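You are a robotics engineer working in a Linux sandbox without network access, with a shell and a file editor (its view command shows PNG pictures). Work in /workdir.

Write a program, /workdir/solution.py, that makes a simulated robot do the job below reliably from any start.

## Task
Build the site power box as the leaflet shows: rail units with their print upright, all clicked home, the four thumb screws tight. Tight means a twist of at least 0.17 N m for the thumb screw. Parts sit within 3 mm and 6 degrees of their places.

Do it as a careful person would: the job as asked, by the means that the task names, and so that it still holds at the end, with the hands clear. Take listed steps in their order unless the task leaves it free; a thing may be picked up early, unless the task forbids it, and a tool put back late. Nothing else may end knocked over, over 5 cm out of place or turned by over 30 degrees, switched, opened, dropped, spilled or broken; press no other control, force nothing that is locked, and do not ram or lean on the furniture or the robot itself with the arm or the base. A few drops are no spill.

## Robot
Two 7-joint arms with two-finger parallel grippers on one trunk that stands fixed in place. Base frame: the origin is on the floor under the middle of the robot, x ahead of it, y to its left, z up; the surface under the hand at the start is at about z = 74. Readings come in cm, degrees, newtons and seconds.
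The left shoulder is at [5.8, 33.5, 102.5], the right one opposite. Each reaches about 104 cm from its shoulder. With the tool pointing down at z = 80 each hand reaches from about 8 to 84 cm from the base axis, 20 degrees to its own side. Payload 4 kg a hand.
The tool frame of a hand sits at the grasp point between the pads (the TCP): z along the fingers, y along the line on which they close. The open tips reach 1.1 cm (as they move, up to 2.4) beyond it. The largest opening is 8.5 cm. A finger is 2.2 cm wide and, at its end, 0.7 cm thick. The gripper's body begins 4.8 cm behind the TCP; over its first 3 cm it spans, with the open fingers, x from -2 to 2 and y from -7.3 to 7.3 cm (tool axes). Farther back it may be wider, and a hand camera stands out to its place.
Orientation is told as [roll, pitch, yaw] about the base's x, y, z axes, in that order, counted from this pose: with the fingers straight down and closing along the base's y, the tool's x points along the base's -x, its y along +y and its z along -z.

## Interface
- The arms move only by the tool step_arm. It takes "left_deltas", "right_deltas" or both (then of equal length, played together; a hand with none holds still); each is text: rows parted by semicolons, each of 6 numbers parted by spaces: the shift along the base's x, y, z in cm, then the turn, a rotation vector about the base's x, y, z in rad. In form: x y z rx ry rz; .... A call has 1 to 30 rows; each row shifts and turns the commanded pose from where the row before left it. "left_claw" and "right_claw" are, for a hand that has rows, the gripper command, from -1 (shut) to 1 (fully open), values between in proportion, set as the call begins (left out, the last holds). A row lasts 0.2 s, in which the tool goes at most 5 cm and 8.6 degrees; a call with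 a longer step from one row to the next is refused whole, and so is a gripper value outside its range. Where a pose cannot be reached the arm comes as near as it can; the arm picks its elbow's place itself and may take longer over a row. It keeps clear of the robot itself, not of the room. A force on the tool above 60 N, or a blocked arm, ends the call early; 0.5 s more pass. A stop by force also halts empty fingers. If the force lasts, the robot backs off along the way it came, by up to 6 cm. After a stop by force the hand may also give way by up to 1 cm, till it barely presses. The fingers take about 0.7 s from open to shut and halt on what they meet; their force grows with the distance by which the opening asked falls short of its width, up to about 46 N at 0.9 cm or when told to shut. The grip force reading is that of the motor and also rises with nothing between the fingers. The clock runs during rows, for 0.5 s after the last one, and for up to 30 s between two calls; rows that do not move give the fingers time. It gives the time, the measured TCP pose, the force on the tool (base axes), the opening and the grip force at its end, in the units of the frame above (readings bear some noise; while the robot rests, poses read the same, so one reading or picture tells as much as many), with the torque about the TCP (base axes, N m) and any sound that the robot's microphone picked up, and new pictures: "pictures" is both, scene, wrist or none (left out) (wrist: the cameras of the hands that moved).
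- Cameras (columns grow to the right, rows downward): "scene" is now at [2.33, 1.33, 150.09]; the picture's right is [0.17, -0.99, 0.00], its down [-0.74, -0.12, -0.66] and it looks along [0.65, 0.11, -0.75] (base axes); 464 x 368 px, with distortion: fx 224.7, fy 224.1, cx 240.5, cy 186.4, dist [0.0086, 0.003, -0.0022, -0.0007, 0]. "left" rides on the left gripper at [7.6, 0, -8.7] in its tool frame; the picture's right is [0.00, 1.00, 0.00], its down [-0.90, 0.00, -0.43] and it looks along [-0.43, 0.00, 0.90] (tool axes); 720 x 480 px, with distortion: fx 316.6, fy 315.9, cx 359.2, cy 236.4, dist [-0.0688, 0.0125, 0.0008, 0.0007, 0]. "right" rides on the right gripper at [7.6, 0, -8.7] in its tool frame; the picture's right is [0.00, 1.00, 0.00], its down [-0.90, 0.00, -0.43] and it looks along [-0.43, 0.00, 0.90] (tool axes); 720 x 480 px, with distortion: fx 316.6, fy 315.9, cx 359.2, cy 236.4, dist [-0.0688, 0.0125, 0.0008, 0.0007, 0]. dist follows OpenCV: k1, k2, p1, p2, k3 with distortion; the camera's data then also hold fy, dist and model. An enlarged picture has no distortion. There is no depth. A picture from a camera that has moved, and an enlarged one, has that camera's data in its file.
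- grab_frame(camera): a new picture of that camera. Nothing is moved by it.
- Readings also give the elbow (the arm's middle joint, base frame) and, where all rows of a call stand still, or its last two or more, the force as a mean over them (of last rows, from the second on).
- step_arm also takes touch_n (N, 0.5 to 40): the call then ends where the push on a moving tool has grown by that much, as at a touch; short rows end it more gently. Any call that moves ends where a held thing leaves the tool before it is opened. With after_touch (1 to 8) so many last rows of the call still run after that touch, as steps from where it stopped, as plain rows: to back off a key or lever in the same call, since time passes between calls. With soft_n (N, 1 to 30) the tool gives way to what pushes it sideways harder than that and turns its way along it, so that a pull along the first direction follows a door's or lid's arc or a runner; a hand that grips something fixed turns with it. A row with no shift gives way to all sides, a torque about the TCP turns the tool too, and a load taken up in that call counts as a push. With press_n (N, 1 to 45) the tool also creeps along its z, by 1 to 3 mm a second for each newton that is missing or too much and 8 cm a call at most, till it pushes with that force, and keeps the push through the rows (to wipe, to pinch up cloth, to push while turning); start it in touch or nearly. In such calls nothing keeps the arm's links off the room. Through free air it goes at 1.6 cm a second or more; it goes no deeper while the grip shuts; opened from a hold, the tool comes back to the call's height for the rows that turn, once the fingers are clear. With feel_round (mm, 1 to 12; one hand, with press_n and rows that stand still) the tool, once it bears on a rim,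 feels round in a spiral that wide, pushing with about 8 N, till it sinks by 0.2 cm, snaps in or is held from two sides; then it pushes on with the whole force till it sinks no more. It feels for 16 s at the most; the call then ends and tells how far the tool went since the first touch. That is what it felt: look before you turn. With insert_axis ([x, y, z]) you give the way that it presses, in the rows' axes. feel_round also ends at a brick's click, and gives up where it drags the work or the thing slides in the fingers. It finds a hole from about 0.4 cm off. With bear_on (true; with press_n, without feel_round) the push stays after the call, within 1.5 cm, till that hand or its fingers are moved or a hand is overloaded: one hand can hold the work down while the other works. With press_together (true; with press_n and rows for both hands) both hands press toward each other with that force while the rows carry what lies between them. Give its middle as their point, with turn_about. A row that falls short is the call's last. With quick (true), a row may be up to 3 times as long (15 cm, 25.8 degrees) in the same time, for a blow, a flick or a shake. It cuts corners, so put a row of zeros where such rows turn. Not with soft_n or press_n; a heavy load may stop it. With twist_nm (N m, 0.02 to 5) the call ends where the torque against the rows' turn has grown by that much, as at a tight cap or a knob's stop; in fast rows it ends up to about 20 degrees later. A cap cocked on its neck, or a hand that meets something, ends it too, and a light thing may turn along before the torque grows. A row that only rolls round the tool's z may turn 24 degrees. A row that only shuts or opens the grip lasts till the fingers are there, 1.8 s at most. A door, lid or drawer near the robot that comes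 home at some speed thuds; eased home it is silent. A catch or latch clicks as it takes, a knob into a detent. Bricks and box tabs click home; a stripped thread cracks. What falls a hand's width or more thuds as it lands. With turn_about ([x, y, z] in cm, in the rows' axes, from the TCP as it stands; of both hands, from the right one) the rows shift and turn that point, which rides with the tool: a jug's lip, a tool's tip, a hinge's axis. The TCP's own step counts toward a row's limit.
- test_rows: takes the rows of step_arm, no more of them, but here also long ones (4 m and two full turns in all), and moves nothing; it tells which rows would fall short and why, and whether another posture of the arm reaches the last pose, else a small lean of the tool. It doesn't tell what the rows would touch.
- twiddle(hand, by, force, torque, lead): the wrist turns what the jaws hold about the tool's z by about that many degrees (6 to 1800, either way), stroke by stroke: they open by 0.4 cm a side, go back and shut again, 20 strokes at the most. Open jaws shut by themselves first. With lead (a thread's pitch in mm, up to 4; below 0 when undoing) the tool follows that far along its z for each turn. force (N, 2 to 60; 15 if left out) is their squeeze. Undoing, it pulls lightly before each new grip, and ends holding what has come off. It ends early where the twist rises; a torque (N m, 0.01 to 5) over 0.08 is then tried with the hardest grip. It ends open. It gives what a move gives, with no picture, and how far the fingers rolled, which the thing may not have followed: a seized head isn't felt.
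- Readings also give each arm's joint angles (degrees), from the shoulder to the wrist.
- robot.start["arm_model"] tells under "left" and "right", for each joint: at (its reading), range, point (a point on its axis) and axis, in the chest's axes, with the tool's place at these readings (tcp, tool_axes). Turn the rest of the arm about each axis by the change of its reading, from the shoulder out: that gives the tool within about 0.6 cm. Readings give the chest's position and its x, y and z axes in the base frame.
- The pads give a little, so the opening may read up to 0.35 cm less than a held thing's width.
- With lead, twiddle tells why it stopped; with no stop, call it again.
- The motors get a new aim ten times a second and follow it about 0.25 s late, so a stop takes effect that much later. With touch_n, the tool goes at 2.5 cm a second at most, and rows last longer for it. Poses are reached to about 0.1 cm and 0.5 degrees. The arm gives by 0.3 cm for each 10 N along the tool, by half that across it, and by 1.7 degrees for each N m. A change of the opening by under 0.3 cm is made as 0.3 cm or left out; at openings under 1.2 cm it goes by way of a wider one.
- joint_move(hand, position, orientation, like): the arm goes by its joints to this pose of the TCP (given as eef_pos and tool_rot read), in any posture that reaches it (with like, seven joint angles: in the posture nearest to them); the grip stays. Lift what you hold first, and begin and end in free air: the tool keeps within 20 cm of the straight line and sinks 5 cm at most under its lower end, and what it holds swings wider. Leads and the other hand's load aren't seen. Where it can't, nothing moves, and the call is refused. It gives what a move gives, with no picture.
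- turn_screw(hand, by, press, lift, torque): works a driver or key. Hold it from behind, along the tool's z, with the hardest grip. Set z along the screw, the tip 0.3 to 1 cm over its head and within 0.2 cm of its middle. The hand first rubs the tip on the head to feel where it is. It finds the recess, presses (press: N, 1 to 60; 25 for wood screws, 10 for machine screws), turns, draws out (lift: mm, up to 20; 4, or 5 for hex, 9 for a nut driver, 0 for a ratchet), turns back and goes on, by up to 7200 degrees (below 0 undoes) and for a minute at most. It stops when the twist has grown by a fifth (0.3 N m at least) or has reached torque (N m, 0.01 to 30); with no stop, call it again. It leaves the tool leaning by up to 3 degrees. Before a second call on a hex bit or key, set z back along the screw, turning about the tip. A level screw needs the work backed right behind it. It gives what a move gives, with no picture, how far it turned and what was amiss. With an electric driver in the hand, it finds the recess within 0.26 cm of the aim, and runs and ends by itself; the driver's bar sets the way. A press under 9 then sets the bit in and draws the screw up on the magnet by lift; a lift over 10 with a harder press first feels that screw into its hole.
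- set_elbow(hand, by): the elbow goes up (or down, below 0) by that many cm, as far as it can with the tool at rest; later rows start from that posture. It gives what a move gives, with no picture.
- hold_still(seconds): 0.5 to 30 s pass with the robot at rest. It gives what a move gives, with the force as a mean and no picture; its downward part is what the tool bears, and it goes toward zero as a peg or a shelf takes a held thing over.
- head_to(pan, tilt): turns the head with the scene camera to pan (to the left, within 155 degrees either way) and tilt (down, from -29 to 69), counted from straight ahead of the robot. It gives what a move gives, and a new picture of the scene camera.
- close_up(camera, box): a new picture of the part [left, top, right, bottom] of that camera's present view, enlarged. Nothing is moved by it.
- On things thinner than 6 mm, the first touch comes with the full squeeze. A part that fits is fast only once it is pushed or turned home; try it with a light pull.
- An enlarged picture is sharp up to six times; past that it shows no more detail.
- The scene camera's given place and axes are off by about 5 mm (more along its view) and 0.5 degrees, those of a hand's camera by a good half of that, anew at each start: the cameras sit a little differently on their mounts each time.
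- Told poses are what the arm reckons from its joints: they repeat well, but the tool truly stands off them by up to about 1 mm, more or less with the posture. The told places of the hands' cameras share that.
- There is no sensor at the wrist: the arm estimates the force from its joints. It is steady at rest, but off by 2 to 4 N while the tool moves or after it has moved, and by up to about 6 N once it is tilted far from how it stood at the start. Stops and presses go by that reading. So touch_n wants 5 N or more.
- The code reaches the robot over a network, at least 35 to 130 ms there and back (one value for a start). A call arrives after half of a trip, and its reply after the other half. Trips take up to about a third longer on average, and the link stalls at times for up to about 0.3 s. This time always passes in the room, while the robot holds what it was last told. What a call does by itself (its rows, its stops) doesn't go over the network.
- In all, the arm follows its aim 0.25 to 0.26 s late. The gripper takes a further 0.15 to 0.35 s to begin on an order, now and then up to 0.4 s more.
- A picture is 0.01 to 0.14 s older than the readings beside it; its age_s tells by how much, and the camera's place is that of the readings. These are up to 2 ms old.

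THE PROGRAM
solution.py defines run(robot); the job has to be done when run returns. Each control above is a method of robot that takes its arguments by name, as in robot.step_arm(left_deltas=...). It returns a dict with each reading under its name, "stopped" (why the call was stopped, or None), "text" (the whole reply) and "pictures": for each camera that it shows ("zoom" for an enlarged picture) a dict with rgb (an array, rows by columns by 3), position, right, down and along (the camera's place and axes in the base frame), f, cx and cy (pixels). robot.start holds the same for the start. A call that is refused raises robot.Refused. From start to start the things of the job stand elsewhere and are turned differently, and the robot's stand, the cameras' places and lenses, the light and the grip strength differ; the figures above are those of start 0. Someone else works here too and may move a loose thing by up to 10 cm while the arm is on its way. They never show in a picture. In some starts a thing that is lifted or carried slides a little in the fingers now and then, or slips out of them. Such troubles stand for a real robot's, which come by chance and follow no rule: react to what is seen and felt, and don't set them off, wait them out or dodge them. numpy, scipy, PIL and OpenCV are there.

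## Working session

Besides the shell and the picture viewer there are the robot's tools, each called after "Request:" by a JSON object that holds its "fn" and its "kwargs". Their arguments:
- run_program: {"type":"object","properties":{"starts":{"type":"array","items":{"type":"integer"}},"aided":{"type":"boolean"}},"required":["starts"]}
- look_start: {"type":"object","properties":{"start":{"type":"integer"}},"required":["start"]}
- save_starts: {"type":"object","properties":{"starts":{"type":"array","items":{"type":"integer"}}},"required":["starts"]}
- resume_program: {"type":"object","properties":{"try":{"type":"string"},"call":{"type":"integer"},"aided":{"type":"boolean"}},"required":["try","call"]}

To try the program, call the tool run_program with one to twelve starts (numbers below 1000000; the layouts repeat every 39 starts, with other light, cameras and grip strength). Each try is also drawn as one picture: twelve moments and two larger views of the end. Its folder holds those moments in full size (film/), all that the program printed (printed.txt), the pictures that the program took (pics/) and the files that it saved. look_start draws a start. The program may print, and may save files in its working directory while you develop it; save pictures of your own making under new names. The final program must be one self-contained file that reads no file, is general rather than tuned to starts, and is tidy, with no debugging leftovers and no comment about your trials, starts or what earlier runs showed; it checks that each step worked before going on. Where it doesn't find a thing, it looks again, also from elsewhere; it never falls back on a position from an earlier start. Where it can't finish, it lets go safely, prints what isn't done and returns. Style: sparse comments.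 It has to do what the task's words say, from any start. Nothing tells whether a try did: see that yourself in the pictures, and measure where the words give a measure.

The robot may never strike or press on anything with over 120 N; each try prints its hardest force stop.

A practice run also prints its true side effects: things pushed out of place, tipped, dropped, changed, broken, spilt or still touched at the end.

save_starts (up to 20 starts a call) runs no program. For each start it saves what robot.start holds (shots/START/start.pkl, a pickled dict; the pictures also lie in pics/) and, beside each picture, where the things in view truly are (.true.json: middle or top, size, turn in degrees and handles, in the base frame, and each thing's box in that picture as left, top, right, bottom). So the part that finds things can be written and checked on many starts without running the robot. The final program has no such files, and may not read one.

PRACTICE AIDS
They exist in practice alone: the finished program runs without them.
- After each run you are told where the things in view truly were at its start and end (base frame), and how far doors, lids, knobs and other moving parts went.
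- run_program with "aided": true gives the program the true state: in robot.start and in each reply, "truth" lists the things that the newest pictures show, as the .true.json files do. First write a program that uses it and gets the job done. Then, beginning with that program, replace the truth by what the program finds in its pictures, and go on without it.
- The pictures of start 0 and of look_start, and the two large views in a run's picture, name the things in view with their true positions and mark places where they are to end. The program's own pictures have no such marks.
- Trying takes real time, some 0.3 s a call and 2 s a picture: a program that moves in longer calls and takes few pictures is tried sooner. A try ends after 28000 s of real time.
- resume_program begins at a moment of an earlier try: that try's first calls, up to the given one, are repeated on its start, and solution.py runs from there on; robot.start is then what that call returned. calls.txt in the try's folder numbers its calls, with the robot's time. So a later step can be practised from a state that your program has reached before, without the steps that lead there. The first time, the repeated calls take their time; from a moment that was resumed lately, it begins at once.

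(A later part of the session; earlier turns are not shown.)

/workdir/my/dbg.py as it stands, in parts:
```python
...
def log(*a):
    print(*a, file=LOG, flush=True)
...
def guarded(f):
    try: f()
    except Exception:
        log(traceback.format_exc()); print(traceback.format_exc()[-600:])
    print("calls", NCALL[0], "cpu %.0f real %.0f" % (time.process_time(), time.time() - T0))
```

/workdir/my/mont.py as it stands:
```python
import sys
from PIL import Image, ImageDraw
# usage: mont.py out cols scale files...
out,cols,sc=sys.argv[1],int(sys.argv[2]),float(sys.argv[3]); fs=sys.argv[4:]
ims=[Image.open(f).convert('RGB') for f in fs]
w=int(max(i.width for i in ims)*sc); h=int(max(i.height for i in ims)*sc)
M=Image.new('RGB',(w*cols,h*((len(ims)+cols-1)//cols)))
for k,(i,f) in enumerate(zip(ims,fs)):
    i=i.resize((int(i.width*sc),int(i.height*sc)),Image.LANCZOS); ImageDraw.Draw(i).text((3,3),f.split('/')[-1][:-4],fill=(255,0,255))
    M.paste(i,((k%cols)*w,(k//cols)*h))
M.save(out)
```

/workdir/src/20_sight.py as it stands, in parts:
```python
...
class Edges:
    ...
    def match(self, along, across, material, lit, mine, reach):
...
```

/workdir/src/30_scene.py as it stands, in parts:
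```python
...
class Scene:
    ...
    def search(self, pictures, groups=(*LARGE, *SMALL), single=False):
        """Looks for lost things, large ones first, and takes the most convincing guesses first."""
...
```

Request:
{"fn": "run_program", "kwargs": {"starts": [2,3,7,29], "aided": true}}

```text
start 2: the program ran to its end; ended at 1293 s after 816 calls; force stops 0; side effects: none; picture: runs/011_start2/film.png
truly, at the start (base frame, cm): power box case middle [55.9, -3.2, 76.7], turned -89.0 degrees; copper busbar middle [33.4, -30.3, 75.4], turned 92.0 degrees; cable gland middle [33.4, 3.8, 75.7], turned 146.0 degrees; power box cover middle [65.1, 34.9, 76.2], turned -161.0 degrees; main switch middle [57.8, -53.6, 75.8], turned -80.0 degrees; earth leakage trip middle [73.9, -32.1, 75.8], turned -97.0 degrees; surge arrester middle [67.7, -39.3, 77.0], turned -103.0 degrees; supply lamp middle [69.6, -48.4, 74.9], turned -170.0 degrees; circuit breaker middle [37.3, -54.0, 74.9], turned -20.0 degrees; circuit breaker middle [61.0, -24.5, 74.9], turned 97.0 degrees; circuit breaker middle [52.4, -30.2, 74.9], turned 45.0 degrees; neutral block middle [55.2, -40.4, 77.0], turned -69.0 degrees; earth block middle [46.9, -50.6, 74.9], turned -176.0 degrees; yellow site outlet middle [41.5, -21.4, 76.6], turned -20.0 degrees; blue site outlet middle [35.0, -11.0, 76.6], turned -65.0 degrees; blue site outlet middle [39.9, -37.8, 76.6], turned -85.0 degrees
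truly, at the end (base frame, cm): power box case middle [55.9, -3.2, 76.7], turned -89.0 degrees; copper busbar middle [55.2, -3.2, 76.0], turned 91.0 degrees; cable gland middle [55.7, 11.1, 77.7], turned 91.0 degrees; power box cover middle [65.1, 34.9, 76.2], turned -161.0 degrees; main switch middle [59.9, 6.6, 78.0], turned -89.0 degrees; earth leakage trip middle [60.0, 2.6, 78.0], turned -89.0 degrees; surge arrester middle [60.0, -0.5, 77.6], turned -89.0 degrees; supply lamp middle [60.1, -2.7, 77.6], turned -89.0 degrees; circuit breaker middle [60.2, -9.3, 78.0], turned -89.0 degrees; circuit breaker middle [60.2, -7.1, 78.0], turned -89.0 degrees; circuit breaker middle [60.1, -4.9, 78.0], turned -89.0 degrees; neutral block middle [60.3, -11.5, 77.6], turned -89.0 degrees; earth block middle [57.5, -22.5, 77.0], turned -89.0 degrees; yellow site outlet middle [41.5, -21.4, 76.6], turned -20.0 degrees; blue site outlet middle [35.0, -11.0, 76.6], turned -65.0 degrees; blue site outlet middle [39.9, -37.8, 76.6], turned -85.0 degrees
~^^^^^^^^^^^^^^^^^^^
  File "solution.py", line 1655, in install
    raise trouble
  File "solution.py", line 1649, in install
    if self.advance(kind, seat):
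       ~~~~~~~~~~~~^^^^^^^^^^^^
  File "solution.py", line 1745, in advance
    return _advance(self, kind, seat)
  File "solution.py", line 1642, in advance
    self.seat(move)
    ~~~~~~~~~^^^^^^
  File "solution.py", line 1606, in seat
    tool = self.hover(move)
  File "solution.py", line 1589, in hover
    raise Failed(f"the {move.thing.kind.name} has slid in the fingers")
<run_path>.Failed: the earth block has slid in the fingers

calls 816 cpu 197 real 1242

start 3: the program ran to its end; ended at 664 s after 351 calls; force stops 0; side effects: power breaker2 is still touched; picture: runs/011_start3/film.png
truly, at the start (base frame, cm): power box case middle [62.7, 13.6, 76.7], turned -90.0 degrees; copper busbar middle [38.5, 6.7, 75.4], turned 61.0 degrees; cable gland middle [48.5, 24.1, 75.7], turned -86.0 degrees; power box cover middle [64.5, 49.9, 76.2], turned 83.0 degrees; main switch middle [66.5, -5.5, 77.4], turned -80.0 degrees; earth leakage trip middle [73.8, -35.0, 75.8], turned 54.0 degrees; surge arrester middle [70.9, -23.1, 74.9], turned -15.0 degrees; supply lamp middle [60.4, -31.6, 74.9], turned 147.0 degrees; circuit breaker middle [55.8, -6.5, 77.4], turned -98.0 degrees; circuit breaker middle [51.5, -43.5, 74.9], turned 104.0 degrees; circuit breaker middle [80.8, -36.1, 74.9], turned 7.0 degrees; neutral block middle [56.2, -15.0, 74.9], turned 21.0 degrees; earth block middle [49.6, -30.5, 74.9], turned 27.0 degrees; yellow site outlet middle [42.3, -7.8, 76.6], turned 74.0 degrees; blue site outlet middle [43.5, -18.0, 76.6], turned 147.0 degrees; blue site outlet middle [38.8, -33.8, 76.6], turned -64.0 degrees
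truly, at the end (base frame, cm): power box case middle [62.8, 13.6, 76.7], turned -90.0 degrees; copper busbar middle [62.1, 13.7, 76.0], turned -90.0 degrees; cable gland middle [62.6, 27.9, 77.7], turned -90.0 degrees; power box cover middle [64.5, 49.9, 76.2], turned 83.0 degrees; main switch middle [66.9, 23.4, 78.0], turned -90.0 degrees; earth leakage trip middle [66.9, 19.4, 78.0], turned -90.0 degrees; surge arrester middle [66.9, 16.3, 77.6], turned -90.0 degrees; supply lamp middle [66.9, 14.1, 77.6], turned -89.0 degrees; circuit breaker middle [67.0, 11.9, 78.0], turned -89.0 degrees; circuit breaker middle [67.0, 9.7, 78.0], turned -90.0 degrees; circuit breaker middle [40.8, -18.0, 99.5], turned -33.0 degrees; neutral block middle [56.2, -15.0, 74.9], turned 21.0 degrees; earth block middle [49.6, -30.5, 74.9], turned 27.0 degrees; yellow site outlet middle [42.3, -7.8, 76.6], turned 74.0 degrees; blue site outlet middle [43.5, -18.0, 76.6], turned 147.0 degrees; blue site outlet middle [38.8, -33.8, 76.6], turned -64.0 degrees
      ~~~~~~~~~~~^^^^^^^^^^^^^^^^^^^
  File "solution.py", line 1655, in install
    raise trouble
  File "solution.py", line 1649, in install
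    if self.advance(kind, seat):
       ~~~~~~~~~~~~^^^^^^^^^^^^
  File "solution.py", line 1745, in advance
    return _advance(self, kind, seat)
  File "solution.py", line 1636, in advance
    move = self.approach(kind, seat)
  File "solution.py", line 1536, in approach
    things = self.find(kind)
  File "solution.py", line 1508, in find
    raise Failed(f"the {wanted.name} is not to be seen")
<run_path>.Failed: the circuit breaker is not to be seen

calls 351 cpu 127 real 702

start 7: the program ran to its end; ended at 1032 s after 573 calls; force stops 0; side effects: power cover is still touched; picture: runs/011_start7/film.png
truly, at the start (base frame, cm): power box case middle [56.7, -3.0, 76.7], turned -85.0 degrees; copper busbar middle [34.6, -5.6, 75.4], turned -89.0 degrees; cable gland middle [33.0, 13.9, 75.7], turned 178.0 degrees; power box cover middle [58.7, 31.0, 76.2], turned 3.0 degrees; main switch middle [65.3, -24.3, 75.8], turned 64.0 degrees; earth leakage trip middle [49.5, -37.1, 75.8], turned 64.0 degrees; surge arrester middle [66.3, -54.1, 74.9], turned -112.0 degrees; supply lamp middle [59.4, -33.8, 74.9], turned -162.0 degrees; circuit breaker middle [50.7, -26.2, 77.4], turned -84.0 degrees; circuit breaker middle [68.4, -33.5, 74.9], turned -88.0 degrees; circuit breaker middle [36.1, -41.2, 74.9], turned 160.0 degrees; neutral block middle [65.3, -43.0, 74.9], turned 95.0 degrees; earth block middle [41.0, -25.2, 74.9], turned -180.0 degrees; yellow site outlet middle [32.8, -22.9, 76.6], turned -103.0 degrees; blue site outlet middle [36.0, -52.9, 76.6], turned -92.0 degrees; blue site outlet middle [46.3, -56.8, 76.6], turned -73.0 degrees
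truly, at the end (base frame, cm): power box case middle [56.7, -3.0, 76.7], turned -85.0 degrees; copper busbar middle [56.0, -3.0, 76.0], turned 95.0 degrees; cable gland middle [55.7, 11.3, 77.7], turned 95.0 degrees; power box cover middle [59.4, 30.9, 76.1], turned 3.0 degrees; main switch middle [60.1, 7.0, 78.0], turned -86.0 degrees; earth leakage trip middle [60.5, 3.0, 78.0], turned -86.0 degrees; surge arrester middle [60.7, -0.1, 77.6], turned -85.0 degrees; supply lamp middle [60.9, -2.3, 77.6], turned -85.0 degrees; circuit breaker middle [61.1, -4.5, 78.0], turned -85.0 degrees; circuit breaker middle [61.2, -6.7, 78.0], turned -85.0 degrees; circuit breaker middle [61.4, -8.8, 78.0], turned -86.0 degrees; neutral block middle [61.6, -11.0, 77.6], turned -86.0 degrees; earth block middle [61.7, -13.2, 77.6], turned -85.0 degrees; yellow site outlet middle [50.7, 4.2, 78.5], turned -85.0 degrees; blue site outlet middle [51.9, -11.0, 78.5], turned -85.0 degrees; blue site outlet middle [51.3, -3.4, 78.5], turned -85.0 degrees
~~^^^^^^^^^^^^^^^^^^^
  File "solution.py", line 1655, in install
    raise trouble
  File "solution.py", line 1649, in install
    if self.advance(kind, seat):
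       ~~~~~~~~~~~~^^^^^^^^^^^^
  File "solution.py", line 1745, in advance
    return _advance(self, kind, seat)
  File "solution.py", line 1638, in advance
    self.take(move)
    ~~~~~~~~~^^^^^^
  File "solution.py", line 1727, in take
    return _take(self, move)
  File "solution.py", line 1559, in take
    raise Failed(f"the fingers met something at the {thing.kind.name}")
<run_path>.Failed: the fingers met something at the cover

calls 573 cpu 173 real 1058

start 29: the program ran to its end; ended at 575 s after 339 calls; force stops 0; side effects: none; picture: runs/011_start29/film.png
truly, at the start (base frame, cm): power box case middle [50.0, 5.0, 76.7], turned -90.0 degrees; copper busbar middle [27.6, 7.1, 75.4], turned -93.0 degrees; cable gland middle [33.5, 17.5, 75.7], turned -125.0 degrees; power box cover middle [53.9, 38.9, 76.2], turned 89.0 degrees; main switch middle [64.0, -14.9, 75.8], turned 36.0 degrees; earth leakage trip middle [39.0, -31.9, 75.8], turned -74.0 degrees; surge arrester middle [56.6, -28.7, 74.9], turned 173.0 degrees; supply lamp middle [41.8, -46.6, 74.9], turned 177.0 degrees; circuit breaker middle [53.0, -13.3, 74.9], turned 88.0 degrees; circuit breaker middle [43.7, -19.5, 74.9], turned 157.0 degrees; circuit breaker middle [50.6, -43.1, 74.9], turned 4.0 degrees; neutral block middle [72.3, -27.4, 74.9], turned -35.0 degrees; earth block middle [61.3, -42.8, 74.9], turned -36.0 degrees; yellow site outlet middle [35.8, -9.3, 76.6], turned 87.0 degrees; blue site outlet middle [34.2, -21.0, 76.6], turned 157.0 degrees; blue site outlet middle [32.8, -39.9, 76.6], turned 11.0 degrees
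truly, at the end (base frame, cm): power box case middle [50.0, 5.0, 76.7], turned -90.0 degrees; copper busbar middle [49.3, 5.1, 76.0], turned 90.0 degrees; cable gland middle [50.1, 19.3, 77.7], turned -90.0 degrees; power box cover middle [53.9, 38.9, 76.2], turned 89.0 degrees; main switch middle [66.4, -13.1, 77.4], turned -180.0 degrees; earth leakage trip middle [39.0, -31.9, 75.8], turned -74.0 degrees; surge arrester middle [56.6, -28.7, 74.9], turned 173.0 degrees; supply lamp middle [41.8, -46.6, 74.9], turned 177.0 degrees; circuit breaker middle [53.0, -13.3, 74.9], turned 88.0 degrees; circuit breaker middle [43.7, -19.5, 74.9], turned 157.0 degrees; circuit breaker middle [50.6, -43.1, 74.9], turned 4.0 degrees; neutral block middle [72.3, -27.4, 74.9], turned -35.0 degrees; earth block middle [61.3, -42.8, 74.9], turned -36.0 degrees; yellow site outlet middle [35.8, -9.3, 76.6], turned 87.0 degrees; blue site outlet middle [34.2, -21.0, 76.6], turned 157.0 degrees; blue site outlet middle [32.8, -39.9, 76.6], turned 11.0 degrees
S[:15]: job.install(kind, pose(place))
                                   ~~~~~~~~~~~^^^^^^^^^^^^^^^^^^^
  File "solution.py", line 1655, in install
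    raise trouble
  File "solution.py", line 1649, in install
    if self.advance(kind, seat):
       ~~~~~~~~~~~~^^^^^^^^^^^^
  File "solution.py", line 1745, in advance
    return _advance(self, kind, seat)
  File "solution.py", line 1636, in advance
    move = self.approach(kind, seat)
  File "solution.py", line 1550, in approach
    raise Failed(f"the {kind.name} could not be made out")
<run_path>.Failed: the main switch could not be made out

calls 339 cpu 190 real 664
```

```bash
cd /workdir
sed -i 's/print(traceback.format_exc()\[-600:\])/print(traceback.format_exc().strip().split("\\n")[-1])/' my/dbg.py
grep -E "proud|touch_n=40|TAKE|hold|FAILED" runs/011_start7/log.txt | cut -c1-210 | head -120
```

```text
TAKE cable gland right cost 1.2 w3.4 tilt 0/0 [32.99 14.01 74.  ] t0 h-2 -> seat
  hold 0.30 [-0.17 -0.06  0.04] [ 0.4 -1.3 -0.3] e[-0.1  0.  -0.1]
  proud -0.00
#45 116s step_ Rdeltas=5 touch_n=40 | z79.15 err[ 0.04  0.04 -0.05] a0.4 F[-2. -2.  3.] g3.40 STOP  4 : touch 
  proud -0.03
TAKE busbar left cost 1.2 w1.0 tilt 0/0 [34.58 -5.46 74.  ] t0 h91 -> seat
  hold 0.51 [ 0.17 -0.05 -0.34] [-0.7  0.7  0. ] e[-0.1  0.1  0.3]
  proud 0.37
#59 144s step_ Ldeltas=5 touch_n=40 | z77.55 err[ 0.02  0.02 -0.08] a0.3 F[-0.  2.  2.] g1.00 STOP  4 : touch 
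  proud 0.29
TAKE main switch right cost 12.1 w8.0 tilt 30/60 [ 63.8  -27.22  75.8 ] t90 h-180 -> [ 62.5 -22.   74. ] t0 h-86
  hold 0.47 [-0.16  0.    0.28] [ 0.  -0.5 -0.1] e[-0.   0.1 -0.1]
TAKE main switch right cost 1.2 w4.5 tilt 0/0 [ 62.5  -21.97  74.  ] t0 h-85 -> seat
  hold 0.87 [-0.05  0.    0.  ] [ 0.   0.7 -0.3] e[ 0.  0. -0.]
  proud 0.13
#85 195s step_ Rdeltas=5 touch_n=40 | z81.36 err[ 0.03 -0.09 -0.15] a0.4 F[-2. -2.  3.] g4.49 STOP  4 : touch heard: snap
  proud -0.04
TAKE earth leakage trip right cost 6.9 w4.5 tilt 30/60 [ 47.96 -40.05  75.8 ] t90 h180 -> [ 48.5 -36.   74. ] t0 h-86
  hold 0.79 [-0.03  0.   -0.1 ] [0.  0.5 0.1] e[-0.  -0.1  0.2]
TAKE earth leakage trip right cost 1.2 w4.5 tilt 0/0 [ 48.51 -35.86  74.  ] t0 h-86 -> seat
  hold 0.69 [-0.12 -0.03  0.03] [ 0.1  0.9 -0.3] e[ 0.   0.1 -0. ]
  proud 0.11
#110 243s step_ Rdeltas=5 touch_n=40 | z81.38 err[ 0.01 -0.12 -0.16] a0.1 F[-2. -2.  1.] g4.49 STOP  4 : touch heard: snap
  proud -0.05
TAKE surge arrester right cost 6.7 w4.5 tilt 45/45 [ 67.42 -51.27  74.9 ] t90 h-112 -> [ 62.5 -25.5  74. ] t0 h64
  hold 0.85 [-0.1   0.15  0.17] [0.  0.2 0.1] e[-0.2  0.1  0. ]
TAKE surge arrester right cost 1.1 w4.5 tilt 0/0 [ 62.55 -25.48  74.  ] t0 h-116 -> seat
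  hold 0.78 [-0.07  0.1   0.04] [-0.3  0.9 -0. ] e[-0.1  0.1  0. ]
  proud 0.10
#135 291s step_ Rdeltas=5 touch_n=40 | z81.42 err[-0.05  0.07 -0.12] a0.1 F[-2.  0.  4.] g4.49 STOP  4 : touch heard: snap
  proud -0.02
TAKE supply lamp right cost 7.7 w4.5 tilt 30/60 [ 62.01 -32.82  74.9 ] t90 h-46 -> [ 62.5 -25.5  74. ] t0 h-86
  hold 0.65 [ 0.07  0.03 -0.11] [-0.2  1.4  0.4] e[ 0.1 -0.1  0.3]
TAKE supply lamp right cost 1.1 w4.5 tilt 0/0 [ 62.45 -25.31  74.  ] t0 h-86 -> seat
  hold 0.74 [-0.06 -0.01  0.15] [0.1 0.4 0.1] e[ 0. -0.  0.]
FAILED the supply lamp has slid in the fingers
  hold 0.91 [0.04 0.01 0.02] [0.1 0.2 0.1] e[ 0.   0.1 -0. ]
TAKE supply lamp right cost 1.1 w4.5 tilt 0/0 [ 62.51 -21.95  74.  ] t0 h-86 -> seat
  hold 0.73 [-0.08 -0.03  0.06] [0.3 0.5 0.2] e[ 0. -0. -0.]
FAILED the supply lamp has slid in the fingers
  hold 0.93 [-0.01  0.05  0.02] [-0.1  0.  -0. ] e[-0.  -0.  -0.1]
TAKE supply lamp right cost 1.1 w4.5 tilt 0/0 [ 62.43 -21.9   74.  ] t0 h-85 -> seat
  hold 0.74 [-0.05 -0.02  0.04] [0.4 0.5 0.2] e[-0. -0. -0.]
FAILED the supply lamp has slid in the fingers
  hold 0.93 [ 0.01  0.   -0.  ] [0.1 0.1 0. ] e[-0.1  0.  -0.1]
TAKE supply lamp right cost 1.1 w4.5 tilt 0/0 [ 62.51 -21.89  74.  ] t0 h-85 -> seat
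  hold 0.75 [-0.16 -0.    0.08] [0.  0.5 0.1] e[ 0. -0.  0.]
FAILED the supply lamp has slid in the fingers
  hold 0.94 [-0.   -0.03 -0.  ] [0.2 0.2 0.2] e[-0.1 -0.  -0. ]
TAKE supply lamp right cost 1.1 w4.5 tilt 0/0 [ 62.49 -21.98  74.  ] t0 h-85 -> seat
  hold 0.75 [-0.05 -0.    0.04] [0.2 0.3 0.1] e[ 0.  -0.  -0.1]
FAILED the supply lamp has slid in the fingers
  hold 0.93 [0.02 0.01 0.02] [0.1 0.  0.1] e[-0.   0.1 -0.1]
TAKE supply lamp right cost 1.1 w4.5 tilt 0/0 [ 62.5 -21.9  74. ] t0 h-85 -> seat
  hold 0.75 [-0.07 -0.02  0.09] [-0.1  0.4  0.5] e[-0.   0.  -0.1]
FAILED the supply lamp has slid in the fingers
  hold 0.94 [0.01 0.06 0.02] [0.  0.3 0.1] e[ 0.   0.  -0.1]
TAKE supply lamp right cost 1.1 w4.5 tilt 0/0 [ 62.5  -21.95  74.  ] t0 h-85 -> seat
  hold 0.76 [-0.14 -0.01  0.09] [ 0.2  0.1 -0. ] e[-0.1 -0.  -0.1]
FAILED the supply lamp has slid in the fingers
  hold 0.92 [ 0.01 -0.01 -0.  ] [0.1 0.2 0.1] e[-0. -0. -0.]
TAKE supply lamp right cost 1.1 w4.5 tilt 0/0 [ 62.5  -21.86  74.  ] t0 h-86 -> seat
  hold 0.74 [-0.16 -0.    0.14] [0.1 0.4 0.1] e[ 0.  -0.  -0.1]
FAILED the supply lamp has slid in the fingers
  hold 0.92 [ 0.01  0.02 -0.02] [ 0.1  0.1 -0. ] e[-0.  -0.  -0.1]
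TAKE supply lamp right cost 1.1 w4.5 tilt 0/0 [ 62.52 -21.88  74.  ] t0 h-85 -> seat
  hold 0.76 [-0.05 -0.01  0.12] [0.1 0.5 0.2] e[-0. -0. -0.]
FAILED the supply lamp has slid in the fingers
  hold 0.92 [ 0.03 -0.    0.02] [0.3 0.1 0. ] e[-0.  -0.  -0.1]
TAKE supply lamp right cost 1.1 w4.5 tilt 0/0 [ 62.5  -21.92  74.  ] t0 h-85 -> seat
  hold 0.73 [-0.04  0.01  0.06] [ 0.2  0.1 -0.2] e[ 0.  0. -0.]
FAILED the supply lamp has slid in the fingers
  hold 0.95 [-0.03 -0.    0.05] [0.2 0.  0. ] e[-0.   0.  -0.1]
TAKE supply lamp right cost 1.1 w4.5 tilt 0/0 [ 62.45 -22.    74.  ] t0 h-85 -> seat
  hold 0.76 [ 0.03 -0.01  0.09] [0.2 0.5 0.1] e[-0. -0. -0.]
  proud 0.08
#301 520s step_ Rdeltas=5 touch_n=40 | z81.44 err[ 0.03 -0.1  -0.15] a0.2 F[-4. -2.  2.] g4.49 STOP  4 : touch heard: snap
  proud -0.05
TAKE circuit breaker right cost 1.1 w4.5 tilt 0/0 [ 50.64 -26.16  74.  ] t0 h-84 -> seat
  hold 0.76 [-0.02 -0.02 -0.  ] [ 0.1  1.  -0.1] e[0. 0. 0.]
  proud 0.11
#314 545s step_ Rdeltas=5 touch_n=40 | z81.38 err[ 0.   -0.11 -0.14] a0.3 F[-1.  1.  0.] g4.49 STOP  4 : touch heard: snap
  proud -0.02
TAKE circuit breaker right cost 6.0 w4.5 tilt 45/45 [ 68.29 -30.11  74.9 ] t90 h28 -> [ 66.  -25.5  74. ] t0 h94
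  hold 0.83 [-0.07  0.03 -0.  ] [0.  0.  0.7] e[-0.1  0.2 -0.1]
TAKE circuit breaker right cost 1.1 w4.5 tilt 0/0 [ 66.04 -25.64  74.  ] t0 h95 -> seat
  hold 0.76 [ 0.13 -0.02  0.08] [ 0.1  0.7 -0.2] e[-0.  0.  0.]
  proud 0.16
#339 593s step_ Rdeltas=5 touch_n=40 | z81.50 err[ 0.01 -0.05 -0.15] a0.4 F[-2. -1.  1.] g4.49 STOP  4 : touch heard: snap
  proud 0.02
TAKE circuit breaker right cost 9.2 w4.4 tilt 15/15 [ 39.22 -42.29  74.9 ] t90 h-84 -> [ 40.58 -39.27  74.9 ] t90 h-169
  hold 0.81 [-0.18 -0.01 -0.01] [ 0.  -0.5 -0.7] e[-0.1  0.   0. ]
TAKE circuit breaker left cost 6.5 w4.5 tilt 45/45 [ 40.62 -39.31  74.9 ] t90 h-169 -> [ 52.  -25.5  74. ] t0 h64
  hold 0.64 [ 0.02 -0.13  0.13] [1.2 0.4 0.5] e[-0.1  0.1 -0. ]
TAKE circuit breaker right cost 1.1 w4.5 tilt 0/0 [ 52.01 -25.5   74.  ] t0 h66 -> seat
  hold 0.76 [ 0.23 -0.01  0.15] [-0.1  0.9 -0.1] e[ 0.  0. -0.]
  proud 0.09
#378 668s step_ Rdeltas=5 touch_n=40 | z81.51 err[ 0.02 -0.07 -0.15] a0.3 F[-2. -0. -1.] g4.49 STOP  4 : touch heard: snap
  proud -0.05
TAKE neutral block right cost 6.5 w4.5 tilt 45/45 [ 65.51 -45.8   74.9 ] t90 h-149 -> [ 62.5 -32.5  74. ] t0 h124
  hold 0.88 [-0.06  0.04  0.35] [0.1 6.9 0.1] e[ 0.1 -0.2  0. ]
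  hold 0.91 [-0.1   0.01  0.19] [-0.2  0.2 -0.2] e[ 0.1 -0.2 -0.2]
TAKE neutral block right cost 1.2 w4.5 tilt 0/0 [ 62.18 -31.94  74.  ] t0 h124 -> seat
  hold 0.94 [0.17 0.   0.08] [-0.3  0.4 -0.2] e[-0.  0. -0.]
  proud 0.09
#405 714s step_ Rdeltas=5 touch_n=40 | z81.44 err[-0.02 -0.1  -0.15] a0.1 F[-2. -1.  4.] g4.49 STOP  4 : touch heard: snap
  proud -0.04
TAKE earth block right cost 7.8 w4.4 tilt 0/0 [ 43.96 -25.08  74.9 ] t90 h-180 -> [ 53.3  -22.75  74.9 ] t90 h-115
  hold 0.94 [0.01 0.11 0.04] [0.4 0.1 0.5] e[-0.1  0.1 -0. ]
TAKE earth block right cost 5.8 w4.5 tilt 45/45 [ 53.26 -22.85  74.9 ] t90 h1 -> [ 52. -22.  74.] t0 h95
  hold 0.79 [-0.    0.05  0.42] [ 0.1  7.1 -0.2] e[-0.1 -0.2 -0.1]
  hold 0.83 [ 0.06 -0.01  0.04] [0.2 0.  0. ] e[-0.1 -0.3 -0.2]
TAKE earth block right cost 1.2 w4.5 tilt 0/0 [ 51.89 -21.19  74.  ] t0 h94 -> seat
  hold 0.93 [ 0.21 -0.    0.12] [-0.   0.9 -0.3] e[ 0.  0. -0.]
  proud 0.04
#445 785s step_ Rdeltas=5 touch_n=40 | z81.40 err[ 0.05 -0.06 -0.14] a0.5 F[1. 0. 1.] g4.49 STOP  4 : touch heard: snap
  proud -0.12
TAKE yellow outlet right cost 4.9 w4.4 tilt 35/45 [ 31.92 -26.51  75.94] t80 h-104 -> [ 45.  -25.5  74. ] t0 h94
  hold 0.80 [-0.23  0.1  -0.04] [-0.4  0.2 -0.4] e[-0.1  0.1  0. ]
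TAKE yellow outlet right cost 0.9 w4.4 tilt 0/0 [ 45.01 -25.5   74.  ] t0 h94 -> seat
```

```bash
cd /workdir; cat > my/sum.py <<'E'
"""compact log summary: python my/sum.py RUN [from_call]"""
import sys,re
for run in sys.argv[1].split(','):
    first=int(sys.argv[2]) if len(sys.argv)>2 else 0
    n=0; out=''; print('###',run)
    for l in open(f'/workdir/runs/{run}/log.txt'):
        l=l.rstrip(); m=re.match(r'#(\d+)',l)
        if m: n=int(m[1])
        if n<first: continue
        if l.startswith('TAKE'):
            k=re.match(r'TAKE (.*) (left|right) cost (\S+) w(\S+) tilt (\S+)',l); out+='\n%d %s %s w%s %s%s'%(n,k[1][:5],k[2][0],k[4],k[5],'S' if 'seat' in l else '')
        elif l.startswith('  hold'): out+=' h'+l[7:11]
        elif l.startswith('  proud'): out+=' p'+l[8:]
        elif l.startswith('FAILED'): out+=' !%d %s'%(n,l[7:60])
        elif l.startswith('SURVEY'): out+=l[:l.index(']')+1]
        elif l.startswith('NOTE'): out+=' '+l[5:]
        elif 'LOST' in l: out+=' LOST@%d %s'%(n,re.findall(r'(\w+ ?\w*) +(\S+) LOST',l))
        elif m:
            if 'heard' in l: out+=' '+re.search(r'heard: (\w+)',l)[1]
            if 'STOP' in l and ': touch' not in l: out+=' STOP@%d %s'%(n,l[l.index('STOP')+5:][:70])
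            if ' joint ' in l: out+=' J'
    print(out)
E
python my/sum.py 011_start7 446; python my/sum.py 011_start2,011_start3,011_start29 | cut -c1-200
```

```text
### 011_start7

448 yello r w4.4 35/45 h0.80
460 yello r w4.4 0/0S h0.83 p0.09 snap p-0.08
473 blue  r w4.4 20/60 J h0.78
487 blue  r w4.4 0/0S h0.79 snap p-0.06 p-0.07
500 blue  r w4.4 20/60 h0.69
512 blue  r w4.4 0/0S h0.86 p0.06 snap p-0.07
526 cover l w1.3 0/0S !529 the fingers met something at the cover
530 cover l w1.3 15/15S !533 the fingers met something at the cover
534 cover l w1.3 15/15S !537 the fingers met something at the cover
538 cover l w1.3 0/0S !541 the fingers met something at the cover
542 cover l w1.3 30/30S !545 the fingers met something at the cover
546 cover l w1.3 15/15S !549 the fingers met something at the cover
550 cover l w1.3 15/15S !553 the fingers met something at the cover
554 cover l w1.3 0/0S !557 the fingers met something at the cover
558 cover l w1.3 30/30S !561 the fingers met something at the cover
562 cover l w1.3 15/15S !565 the fingers met something at the cover
566 cover l w1.3 15/15S !569 the fingers met something at the cover
570 cover l w1.3 30/30 !573 the fingers met something at the cover
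### 011_start2
 JSURVEY lost []
33 cable l w3.4 0/0S !38 the fingers did not close on the cable gland LOST@39 [('cable ', '0.00')]
65 cable l w3.4 0/0S h0.30 p-0.04 p-0.11
78 busba l w1.0 15/15S LOST@84 [('screw ', '0.40')] h0.55 p0.22 p0.10
96 main  r w4.5 30/60 h0.60 h0.53
110 main  r w4.5 0/0S h0.85 p0.11 snap p-0.04
123 earth r w4.5 30/60 h0.81
135 earth r w4.5 0/0S h0.70 p0.08 snap p-0.06
148 surge r w4.5 0/0S h0.91 !154 the surge arrester has slid in the fingers h0.88
162 surge r w4.5 0/0S h0.90 p0.08 snap p-0.20
175 suppl r w4.5 45/45 h0.86 h0.83
190 suppl r w4.5 0/0S h0.78 p0.05 snap p-0.12 J
205 circu r w4.5 30/60 h0.93
217 circu r w4.5 0/0S h0.80 !223 the circuit breaker has slid in the fingers h0.69
231 circu r w4.5 0/0S h0.83 !237 the circuit breaker has slid in the fingers h0.71
245 circu r w4.5 0/0S h0.85 !251 the circuit breaker has slid in the fingers h0.75
259 circu r w4.5 0/0S h0.75 !265 the circuit breaker has slid in the fingers h0.74
273 circu r w4.5 0/0S h0.81 !279 the circuit breaker has slid in the fingers h0.70
287 circu r w4.5 0/0S h0.77 !293 the circuit breaker has slid in the fingers h0.72
301 circu r w4.5 0/0S h0.81 !307 the circuit breaker has slid in the fingers h0.71
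315 circu r w4.5 0/0S h0.77 p0.11 snap p-0.05
328 circu r w4.5 30/60 J h0.85
342 circu r w4.5 0/0S h0.80 !348 the circuit breaker has slid in the fingers h0.76
356 circu r w4.5 0/0S LOST@362 [('screw ', '0.44')] h0.76 !362 the circuit breaker has slid in the fingers h0.72
372 circu r w4.5 0/0S h0.83 !378 the circuit breaker has slid in the fingers h0.68
386 circu r w4.5 0/0S h0.82 !392 the circuit breaker has slid in the fingers h0.74
400 circu r w4.5 0/0S h0.79 !406 the circuit breaker has slid in the fingers h0.76
414 circu r w4.5 0/0S h0.84 !420 the circuit breaker has slid in the fingers h0.76
428 circu r w4.5 0/0S h0.79 !434 the circuit breaker has slid in the fingers h0.78
442 circu r w4.5 0/0S h0.81 !448 the circuit breaker has slid in the fingers h0.77
456 circu r w4.5 0/0S h0.79 !462 the circuit breaker has slid in the fingers h0.76
470 circu r w4.5 0/0S h0.74 !476 the circuit breaker has slid in the fingers h0.67
484 circu r w4.5 0/0S h0.78 p0.10 snap p-0.06
497 circu r w4.5 45/45 h0.79 h0.71
511 circu r w4.5 0/0S h0.81 !517 the circuit breaker has slid in the fingers h0.76
525 circu r w4.5 0/0S h0.79 !531 the circuit breaker has slid in the fingers h0.77
539 circu r w4.5 0/0S h0.72 p0.09 snap p-0.11
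552 neutr r w4.5 0/0S h0.97 !558 the neutral block has slid in the fingers h0.96
566 neutr r w4.5 0/0S h0.95 !572 the neutral block has slid in the fingers h0.96
580 neutr r w4.5 0/0S h0.96 !586 the neutral block has slid in the fingers h0.95
594 neutr r w4.5 0/0S h0.96 !600 the neutral block has slid in the fingers h0.96
608 neutr r w4.5 0/0S h0.96 !614 the neutral block has slid in the fingers h0.95
622 neutr r w4.5 0/0S h0.97 !628 the neutral block has slid in the fingers h0.96
636 neutr r w4.5 0/0S h0.96 p0.09 snap p-0.14
650 earth r w8.0 30/60 h0.41
663 earth r w4.5 0/0S h0.90 !669 the earth block has slid in the fingers h0.93
677 earth r w4.5 0/0S h0.95 !683 the earth block has slid in the fingers h0.94
691 earth r w4.5 0/0S h0.94 !697 the earth block has slid in the fingers h0.93
705 earth r w4.5 0/0S h0.94 !711 the earth block has slid in the fingers h0.93
719 earth r w4.5 0/0S h0.94 !725 the earth block has slid in the fingers h0.93
733 earth r w4.5 0/0S h0.88 !739 the earth block has slid in the fingers h0.88
747 earth r w4.5 0/0S h0.94 !753 the earth block has slid in the fingers h0.93
761 earth r w4.5 0/0S h0.92 !767 the earth block has slid in the fingers h0.94
775 earth r w4.5 0/0S h0.94 !781 the earth block has slid in the fingers h0.91
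789 earth r w4.5 0/0S h0.93 !795 the earth block has slid in the fingers h0.91
803 earth r w4.5 0/0S h0.91 !809 the earth block has slid in the fingers h0.93
### 011_start3
SURVEY lost []
51 cable l w3.4 0/0S LOST@57 [('window', '0.00')] h0.24 p-0.02 p-0.10
66 busba l w1.0 0/0S h0.48 p0.21 p0.07
79 main  l w4.5 15/15S h0.84 p0.10 snap p-0.05
93 earth r w4.4 0/0 h0.83
105 earth r w4.5 60/30 h0.67
118 earth l w4.5 15/15S h0.53 h0.53 p6.15 h0.55 p6.12 h0.58 h0.56 h0.54 p6.08 !141 the earth leakage trip does not go into its place h0.61 h0.59
150 earth l w4.5 0/0S h0.65 p0.11 snap p-0.07
164 surge r w4.5 0/0 h0.63
180 surge r w4.5 45/45 J STOP@189  14 : the held thing left the tool; the commanded pose is now the meas !189 the right arm was interrupted: stopped in row 14 (rig
213 surge l w4.5 30/60 h0.86
225 surge l w4.5 0/0S h0.85 p0.10 snap p-0.02
238 suppl l w4.5 45/45 h0.90
250 suppl l w4.5 0/0S h0.90 !256 the supply lamp has slid in the fingers h0.83
264 suppl l w4.5 0/0S h0.89 p0.08 snap p-0.08
277 circu l w4.5 0/0S h0.81 p0.06 snap p-0.29
291 circu r w4.5 45/45 h0.86
304 circu l w4.5 0/0S h0.76 p0.10 snap p-0.06
318 circu r w8.0 15/15 h0.78 !327 something is under the circuit breaker h0.68
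334 circu r w4.5 0/0 h0.54 !343 something is under the circuit breaker h0.80 J h0.54 J !351 the circuit breaker is not to be seen !351 the circuit breaker is not to be seen !351 the circuit breaker is
### 011_start29
SURVEY lost []
29 cable l w3.4 15/15S h0.24 p0.02 p-0.08
43 busba r w1.0 0/0S h0.41 p0.62 p-0.08
56 main  r w4.5 0/0 h0.62
68 main  r w4.5 30/60 J !71 the right arm finds no way LOST@73 [('circui', '0.15')]
77 main  l w4.5 45/45 h0.74 LOST@90 [('main s', '0.39')] LOST@94 [('main s', '0.41')] LOST@98 [('main s', '0.41')] LOST@102 [('main s', '0.39')] LOST@106 [('main s', '0.40')] LOST@110 [('main s', '0.3
```

```bash
cd /workdir; f() { awk -v a=$2 -v b=$3 '/^#/{split($1,x,"#"); n=x[2]+0} n>=a&&n<=b' runs/$1/log.txt | cut -c1-${4:-230}; }; declare -f f > my/f.sh; f 011_start3 118 130; echo; f 011_start3 318 351 200; echo; f 011_start7 524 530
```

```text
#118 243s step_ Ldeltas=15 Lclaw=1.0 | z88.97 err[ 29.03 -57.43 -15.99] a32.7 F[ 1. -1. -0.] g8.52  
  look v119 odd [] case 0.91 d0.00o e[0.  0.1 0. ]; surge  0.93 d0.22 e[0. 0. 0.]; circui 0.60 d0.07o e[-0.1 -0.1  0. ]; neutra 0.73 d0.12o e[-0. -0.  0.]; thumb  0.82 d0.12o ; earth  0.70 d0.05o e[-0.  -0.1  0. ]
TAKE earth leakage trip left cost 2.2 w4.5 tilt 15/15 [66.   -9.96 74.  ] t0 h151 -> seat
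#120 246s step_ Ldeltas=2 Lclaw=0.31 | z85.08 err[ 0.69 -0.33 -3.89] a0.7 F[-0. -1.  1.] g5.64  
#121 248s step_ Ldeltas=3 touch_n=12 | z80.92 err[-0.03  0.02 -4.16] a0.8 F[ 0. -1.  2.] g5.64  
#122 250s step_ Ldeltas=1 Lclaw=-1.0 | z81.00 err[-0.01  0.01 -0.02] a0.4 F[ 0. -1.  1.] g4.49  
#123 251s step_ Ldeltas=2 | z82.40 err[-0.06  0.03  1.38] a0.4 F[ 0. -2. -3.] g4.49  
#124 255s step_ Ldeltas=19 | z90.40 err[ 1.22 28.85  7.88] a119.7 F[-1. -3. -2.] g4.49  
  look v125 odd [] case 0.69 d0.01o e[0. 0. 0.]
  hold 0.53 [-0.49 -0.   -0.47] [  0.2 -14.2  -0.1] e[ 0.  -0.6  0.3]
#126 257s step_ Ldeltas=3 | z90.07 err[-0.06 -0.28 -0.33] a14.1 F[ 0. -4.  0.] g4.49  
  look v127 odd [] case 0.52 d0.05o e[ 0. -0.  0.]
  hold 0.53 [ 0.04 -0.01 -0.13] [ 0.1 -0.  -0. ] e[-0.  -0.7  0.2]
#128 259s step_ Ldeltas=1 | z89.97 err[-0.02  0.06 -0.1 ] a0.5 F[-0. -4. -1.] g4.49  
#129 261s step_ Ldeltas=6 touch_n=10 | z87.27 err[-0.03  0.01 -2.8 ] a0.4 F[-1. -4.  3.] g4.49 STOP  3 : touch 
  proud 6.15
#130 263s step_ Ldeltas=4 | z89.85 err[-0.11  0.03  2.57] a0.4 F[-2. -4. -0.] g4.49  
  look v131 odd [] case 0.51 d0.04o e[0. 0. 0.]
  hold 0.55 [-0.2   0.04 -0.05] [-0.  -0.9 -0. ] e[-0.  -0.8  0.2]

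#318 610s step_ Rdeltas=13 Rclaw=1.0 | z83.66 err[ 43.64  11.77 -21.25] a16.1 F[ 3. -1. -0.] g8.52  
  look v319 odd [] circui 0.83 d0.04o e[ 0.  -0.1  0. ]
TAKE circuit breaker right cost 10.6 w8.0 tilt 15/15 [ 77.44 -36.57  74.9 ] t90 h123 -> [ 69.9  -20.38  74.9 ] t90 h-147
#320 612s step_ Rdeltas=2 Rclaw=1.0 | z79.22 err[ 0.85 -0.04 -4.44] a0.8 F[ 1. -0. -1.] g8.52  
#321 614s step_ Rdeltas=2 touch_n=12 | z75.76 err[-0.07  0.07 -3.46] a0.7 F[ 2. -1. -1.] g8.52  
#322 616s step_ Rdeltas=1 Rclaw=-1.0 | z75.80 err[-0.03  0.01 -0.  ] a0.4 F[ 2. -2. -2.] g8.00  
#323 617s step_ Rdeltas=2 | z77.29 err[-0.02 -0.03  1.49] a0.4 F[ 2. -1. -4.] g8.00  
#324 621s step_ Rdeltas=15 | z78.56 err[-10.87  18.89   1.26] a90.3 F[ 2. -1. -1.] g8.00  
  look v325 odd [] neutra 0.77 d0.05o e[0. 0. 0.]; thumb  0.72 d0.02o 
  hold 0.78 [ 0.03 -0.03 -0.01] [ 0.5 -0.5 -0.1] e[ 0. -0. -0.]
#326 622s step_ Rdeltas=1 | z78.56 err[ 0.13 -0.14  0.  ] a0.7 F[ 2. -2. -2.] g8.00  
#327 623s step_ Rdeltas=2 touch_n=8 | z77.38 err[ 0.   -0.04 -1.18] a0.5 F[ 2. -1. -1.] g8.00 STOP  2 : touch 
FAILED something is under the circuit breaker
#328 625s step_ Rdeltas=6 | z78.70 err[-3.56 10.4   1.31] a5.7 F[ 2. -0. -2.] g8.00  
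  look v329 odd [] thumb  0.90 d0.05o 
  hold 0.68 [-0.01  0.02  0.03] [ 0.1  0.5 -0.1] e[ 0.  -0.1 -0. ]
#330 626s step_ Rdeltas=1 | z78.70 err[0.   0.08 0.  ] a0.5 F[ 0. -1. -3.] g8.00  
#331 628s step_ Rdeltas=2 touch_n=8 | z75.83 err[ 0.05 -0.04 -2.87] a0.1 F[ 2. -1.  3.] g8.00  
#332 630s step_ Rdeltas=1 Rclaw=1.0 | z75.66 err[ 0.02  0.04 -0.  ] a0.5 F[ 1. -0. -0.] g8.52  
#333 631s step_ Rdeltas=2 | z78.19 err[0.04 0.   2.53] a0.5 F[ 2. -0. -2.] g8.52  
== circuit breaker at call 333 cpu 117 real 661
#334 634s step_ Rdeltas=5 Rclaw=1.0 | z84.47 err[0.12 2.74 6.31] a15.2 F[ 2. -1. -0.] g8.52  
  look v335 odd [] thumb  0.88 d0.04o ; circui 0.92 d0.04o e[0. 0. 0.]
TAKE circuit breaker right cost 6.3 w4.5 tilt 0/0 [66.04 -9.9  74.9 ] t90 h-153 -> [65.93 -6.6  74.9 ] t90 h28
#336 636s step_ Rdeltas=2 Rclaw=0.31 | z79.77 err[-0.11 -0.08 -4.7 ] a0.5 F[ 2. -1. -1.] g5.64  
#337 638s step_ Rdeltas=2 touch_n=12 | z76.37 err[ 0.02  0.07 -3.4 ] a0.0 F[ 1. -1.  0.] g5.64  
#338 640s step_ Rdeltas=1 Rclaw=-1.0 | z76.42 err[-0.01  0.03 -0.01] a0.1 F[ 1. -2.  1.] g4.49  
#339 640s step_ Rdeltas=2 | z77.99 err[-0.01  0.01  1.56] a0.2 F[ 2. -2. -2.] g4.49  
#340 646s step_ Rdeltas=26 | z78.44 err[-0.02 -8.08  0.51] a178.9 F[ 2. -0. -2.] g4.49  
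  look v341 odd [] neutra 0.61 d0.07o e[-0. -0.  0.]; thumb  0.65 d0.07o 
  hold 0.54 [ 0.12  0.03 -0.08] [ 0.2 -0.5 -0.3] e[ 0.1 -0.1  0.1]
#342 648s step_ Rdeltas=1 | z78.44 err[0.03 0.26 0.  ] a0.6 F[ 2. -0. -2.] g4.49  
#343 649s step_ Rdeltas=2 touch_n=8 | z78.35 err[ 0.07  0.04 -0.09] a0.4 F[ 2. -1. -1.] g4.49 STOP  2 : touch 
FAILED something is under the circuit breaker
#344 650s step_ Rdeltas=2 | z78.45 err[-0.1   3.59  0.11] a0.8 F[ 0. -1. -1.] g4.49  
  look v345 odd [] neutra 0.59 d0.02o e[ 0. -0.  0.]; thumb  0.72 d0.09o 
  hold 0.80 [-0.6  -0.05 -0.89] [  0.3 -37.8   0.2] e[0.1 0.5 1. ]
#346 654s step_ Rdeltas=10 | z101.05 err[-24.01 -11.61  22.6 ] a0.3 F[ 2. -2. -2.] g4.49  
#347 657s joint position=[42.0, -20.0, 101.0] orientation=[0.0, 0.0, 90.5] like=[19.9, 12.5, -0.0, 99.3, -0.0, 68.3, -109.4] | z101.02 err[0.06 0.04 0.02] a0.5 F[ 2. -1. -1.] g4.49  
#348 660s step_ Rdeltas=9 | z79.29 err[ 24.99   8.51 -21.71] a48.1 F[-0. -1.  3.] g4.49  
  look v349 odd [] neutra 0.85 d0.00o e[ 0. -0.  0.]; thumb  0.71 d0.05o 
  hold 0.54 [ 1.47  0.05 -1.58] [  0.1 -43.5  -0.4] e[-0.4  0.7  2.6]
#350 663s step_ Rdeltas=10 | z100.75 err[-25.14  -8.6   21.46] a37.5 F[ 2. -1. -1.] g4.49  
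#351 664s joint position=[42.0, -20.0, 101.0] orientation=[0.0, 0.0, 120.25] like=[19.9, 12.5, 0.0, 99.3, -0.0, 68.3, -79.6] | z101.02 err[0.02 0.   0.02] a0.4 F[-0. -1. -2.] g4.49  
== circuit breaker at call 351 cpu 121 real 696
FAILED the circuit breaker is not to be seen
== circuit breaker at call 351 cpu 122 real 697
FAILED the circuit breaker is not to be seen
== circuit breaker at call 351 cpu 122 real 697
FAILED the circuit breaker is not to be seen
== circuit breaker at call 351 cpu 123 real 698
FAILED the circuit breaker is not to be seen
== circuit breaker at call 351 cpu 123 real 698
FAILED the circuit breaker is not to be seen
== circuit breaker at call 351 cpu 124 real 699
FAILED the circuit breaker is not to be seen
== circuit breaker at call 351 cpu 124 real 699
FAILED the circuit breaker is not to be seen
== circuit breaker at call 351 cpu 125 real 700
FAILED the circuit breaker is not to be seen
== circuit breaker at call 351 cpu 125 real 701
FAILED the circuit breaker is not to be seen
== circuit breaker at call 351 cpu 126 real 701
FAILED the circuit breaker is not to be seen
Traceback (most recent call last):
  File "solution.py", line 1766, in guarded
    try: f()
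         ~^^
  File "solution.py", line 1773, in f
    for kind, place in STEPS[:15]: job.install(kind, pose(place))
                                   ~~~~~~~~~~~^^^^^^^^^^^^^^^^^^^
  File "solution.py", line 1655, in install
    raise trouble
  File "solution.py", line 1649, in install
    if self.advance(kind, seat):
       ~~~~~~~~~~~~^^^^^^^^^^^^
  File "solution.py", line 1745, in advance
    return _advance(self, kind, seat)
  File "solution.py", line 1636, in advance
    move = self.approach(kind, seat)
  File "solution.py", line 1536, in approach
    things = self.find(kind)
  File "solution.py", line 1508, in find
    raise Failed(f"the {wanted.name} is not to be seen")
<run_path>.Failed: the circuit breaker is not to be seen


#524 955s step_ Rdeltas=2 | z84.35 err[0.06 0.02 2.48] a0.3 F[-0. -1. -0.] g5.52  
== cover at call 524 cpu 166 real 994
#525 959s step_ Rdeltas=16 Rclaw=1.0 | z104.90 err[-15.91 -37.13  20.53] a94.9 F[ 2. -1.  1.] g8.52  
#526 962s step_ Ldeltas=9 Lclaw=1.0 | z87.06 err[ 22.75 -16.98 -17.92] a2.8 F[-1. -0.  1.] g8.52  
  look v527 odd [] cover 0.87 d0.04o e[ 0.   0.1 -0. ]; thumb  0.86 d0.04o ; window 0.96 d0.08o 
TAKE cover left cost 1.0 w1.3 tilt 0/0 [58.71 31.08 74.  ] t0 h3 -> seat
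#528 964s step_ Ldeltas=2 Lclaw=-0.43 | z82.76 err[ 0.09  0.02 -4.3 ] a0.1 F[ 0. -0. -1.] g2.44  
#529 966s step_ Ldeltas=2 touch_n=12 | z80.67 err[-0.01  0.02 -2.09] a0.4 F[-1.  0.  1.] g2.44 STOP  2 : touch 
FAILED the fingers met something at the cover
== cover at call 529 cpu 167 real 1003
#530 968s step_ Ldeltas=5 Lclaw=1.0 | z87.03 err[-1.42 -0.09  6.35] a15.2 F[ 1.  0. -1.] g8.52  
  look v531 odd [] cover 0.88 d0.02o e[ 0.   0.1 -0. ]; thumb  0.84 d0.04o 
TAKE cover left cost 1.8 w1.3 tilt 15/15 [58.71 31.07 74.  ] t0 h3 -> seat
```

```bash
cd /workdir; ls runs/011_start3/v12*.jpg runs/011_start3/v3[2-4]*.jpg runs/011_start7/v52*.jpg runs/011_start29/v0[89]*.jpg
```

```text
runs/011_start29/v084.jpg
runs/011_start29/v091.jpg
runs/011_start29/v095.jpg
runs/011_start29/v099.jpg
runs/011_start3/v125.jpg
runs/011_start3/v127.jpg
runs/011_start3/v325.jpg
runs/011_start3/v329.jpg
runs/011_start3/v335.jpg
runs/011_start3/v341.jpg
runs/011_start3/v345.jpg
runs/011_start3/v349.jpg
runs/011_start7/v527.jpg
```

```bash
cd /workdir; python my/mont.py my/m.png 3 0.8 runs/011_start3/v125.jpg runs/011_start3/v127.jpg runs/011_start3/v341.jpg runs/011_start3/v345.jpg runs/011_start7/v527.jpg runs/011_start29/v091.jpg
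```

```text
(no output)
```

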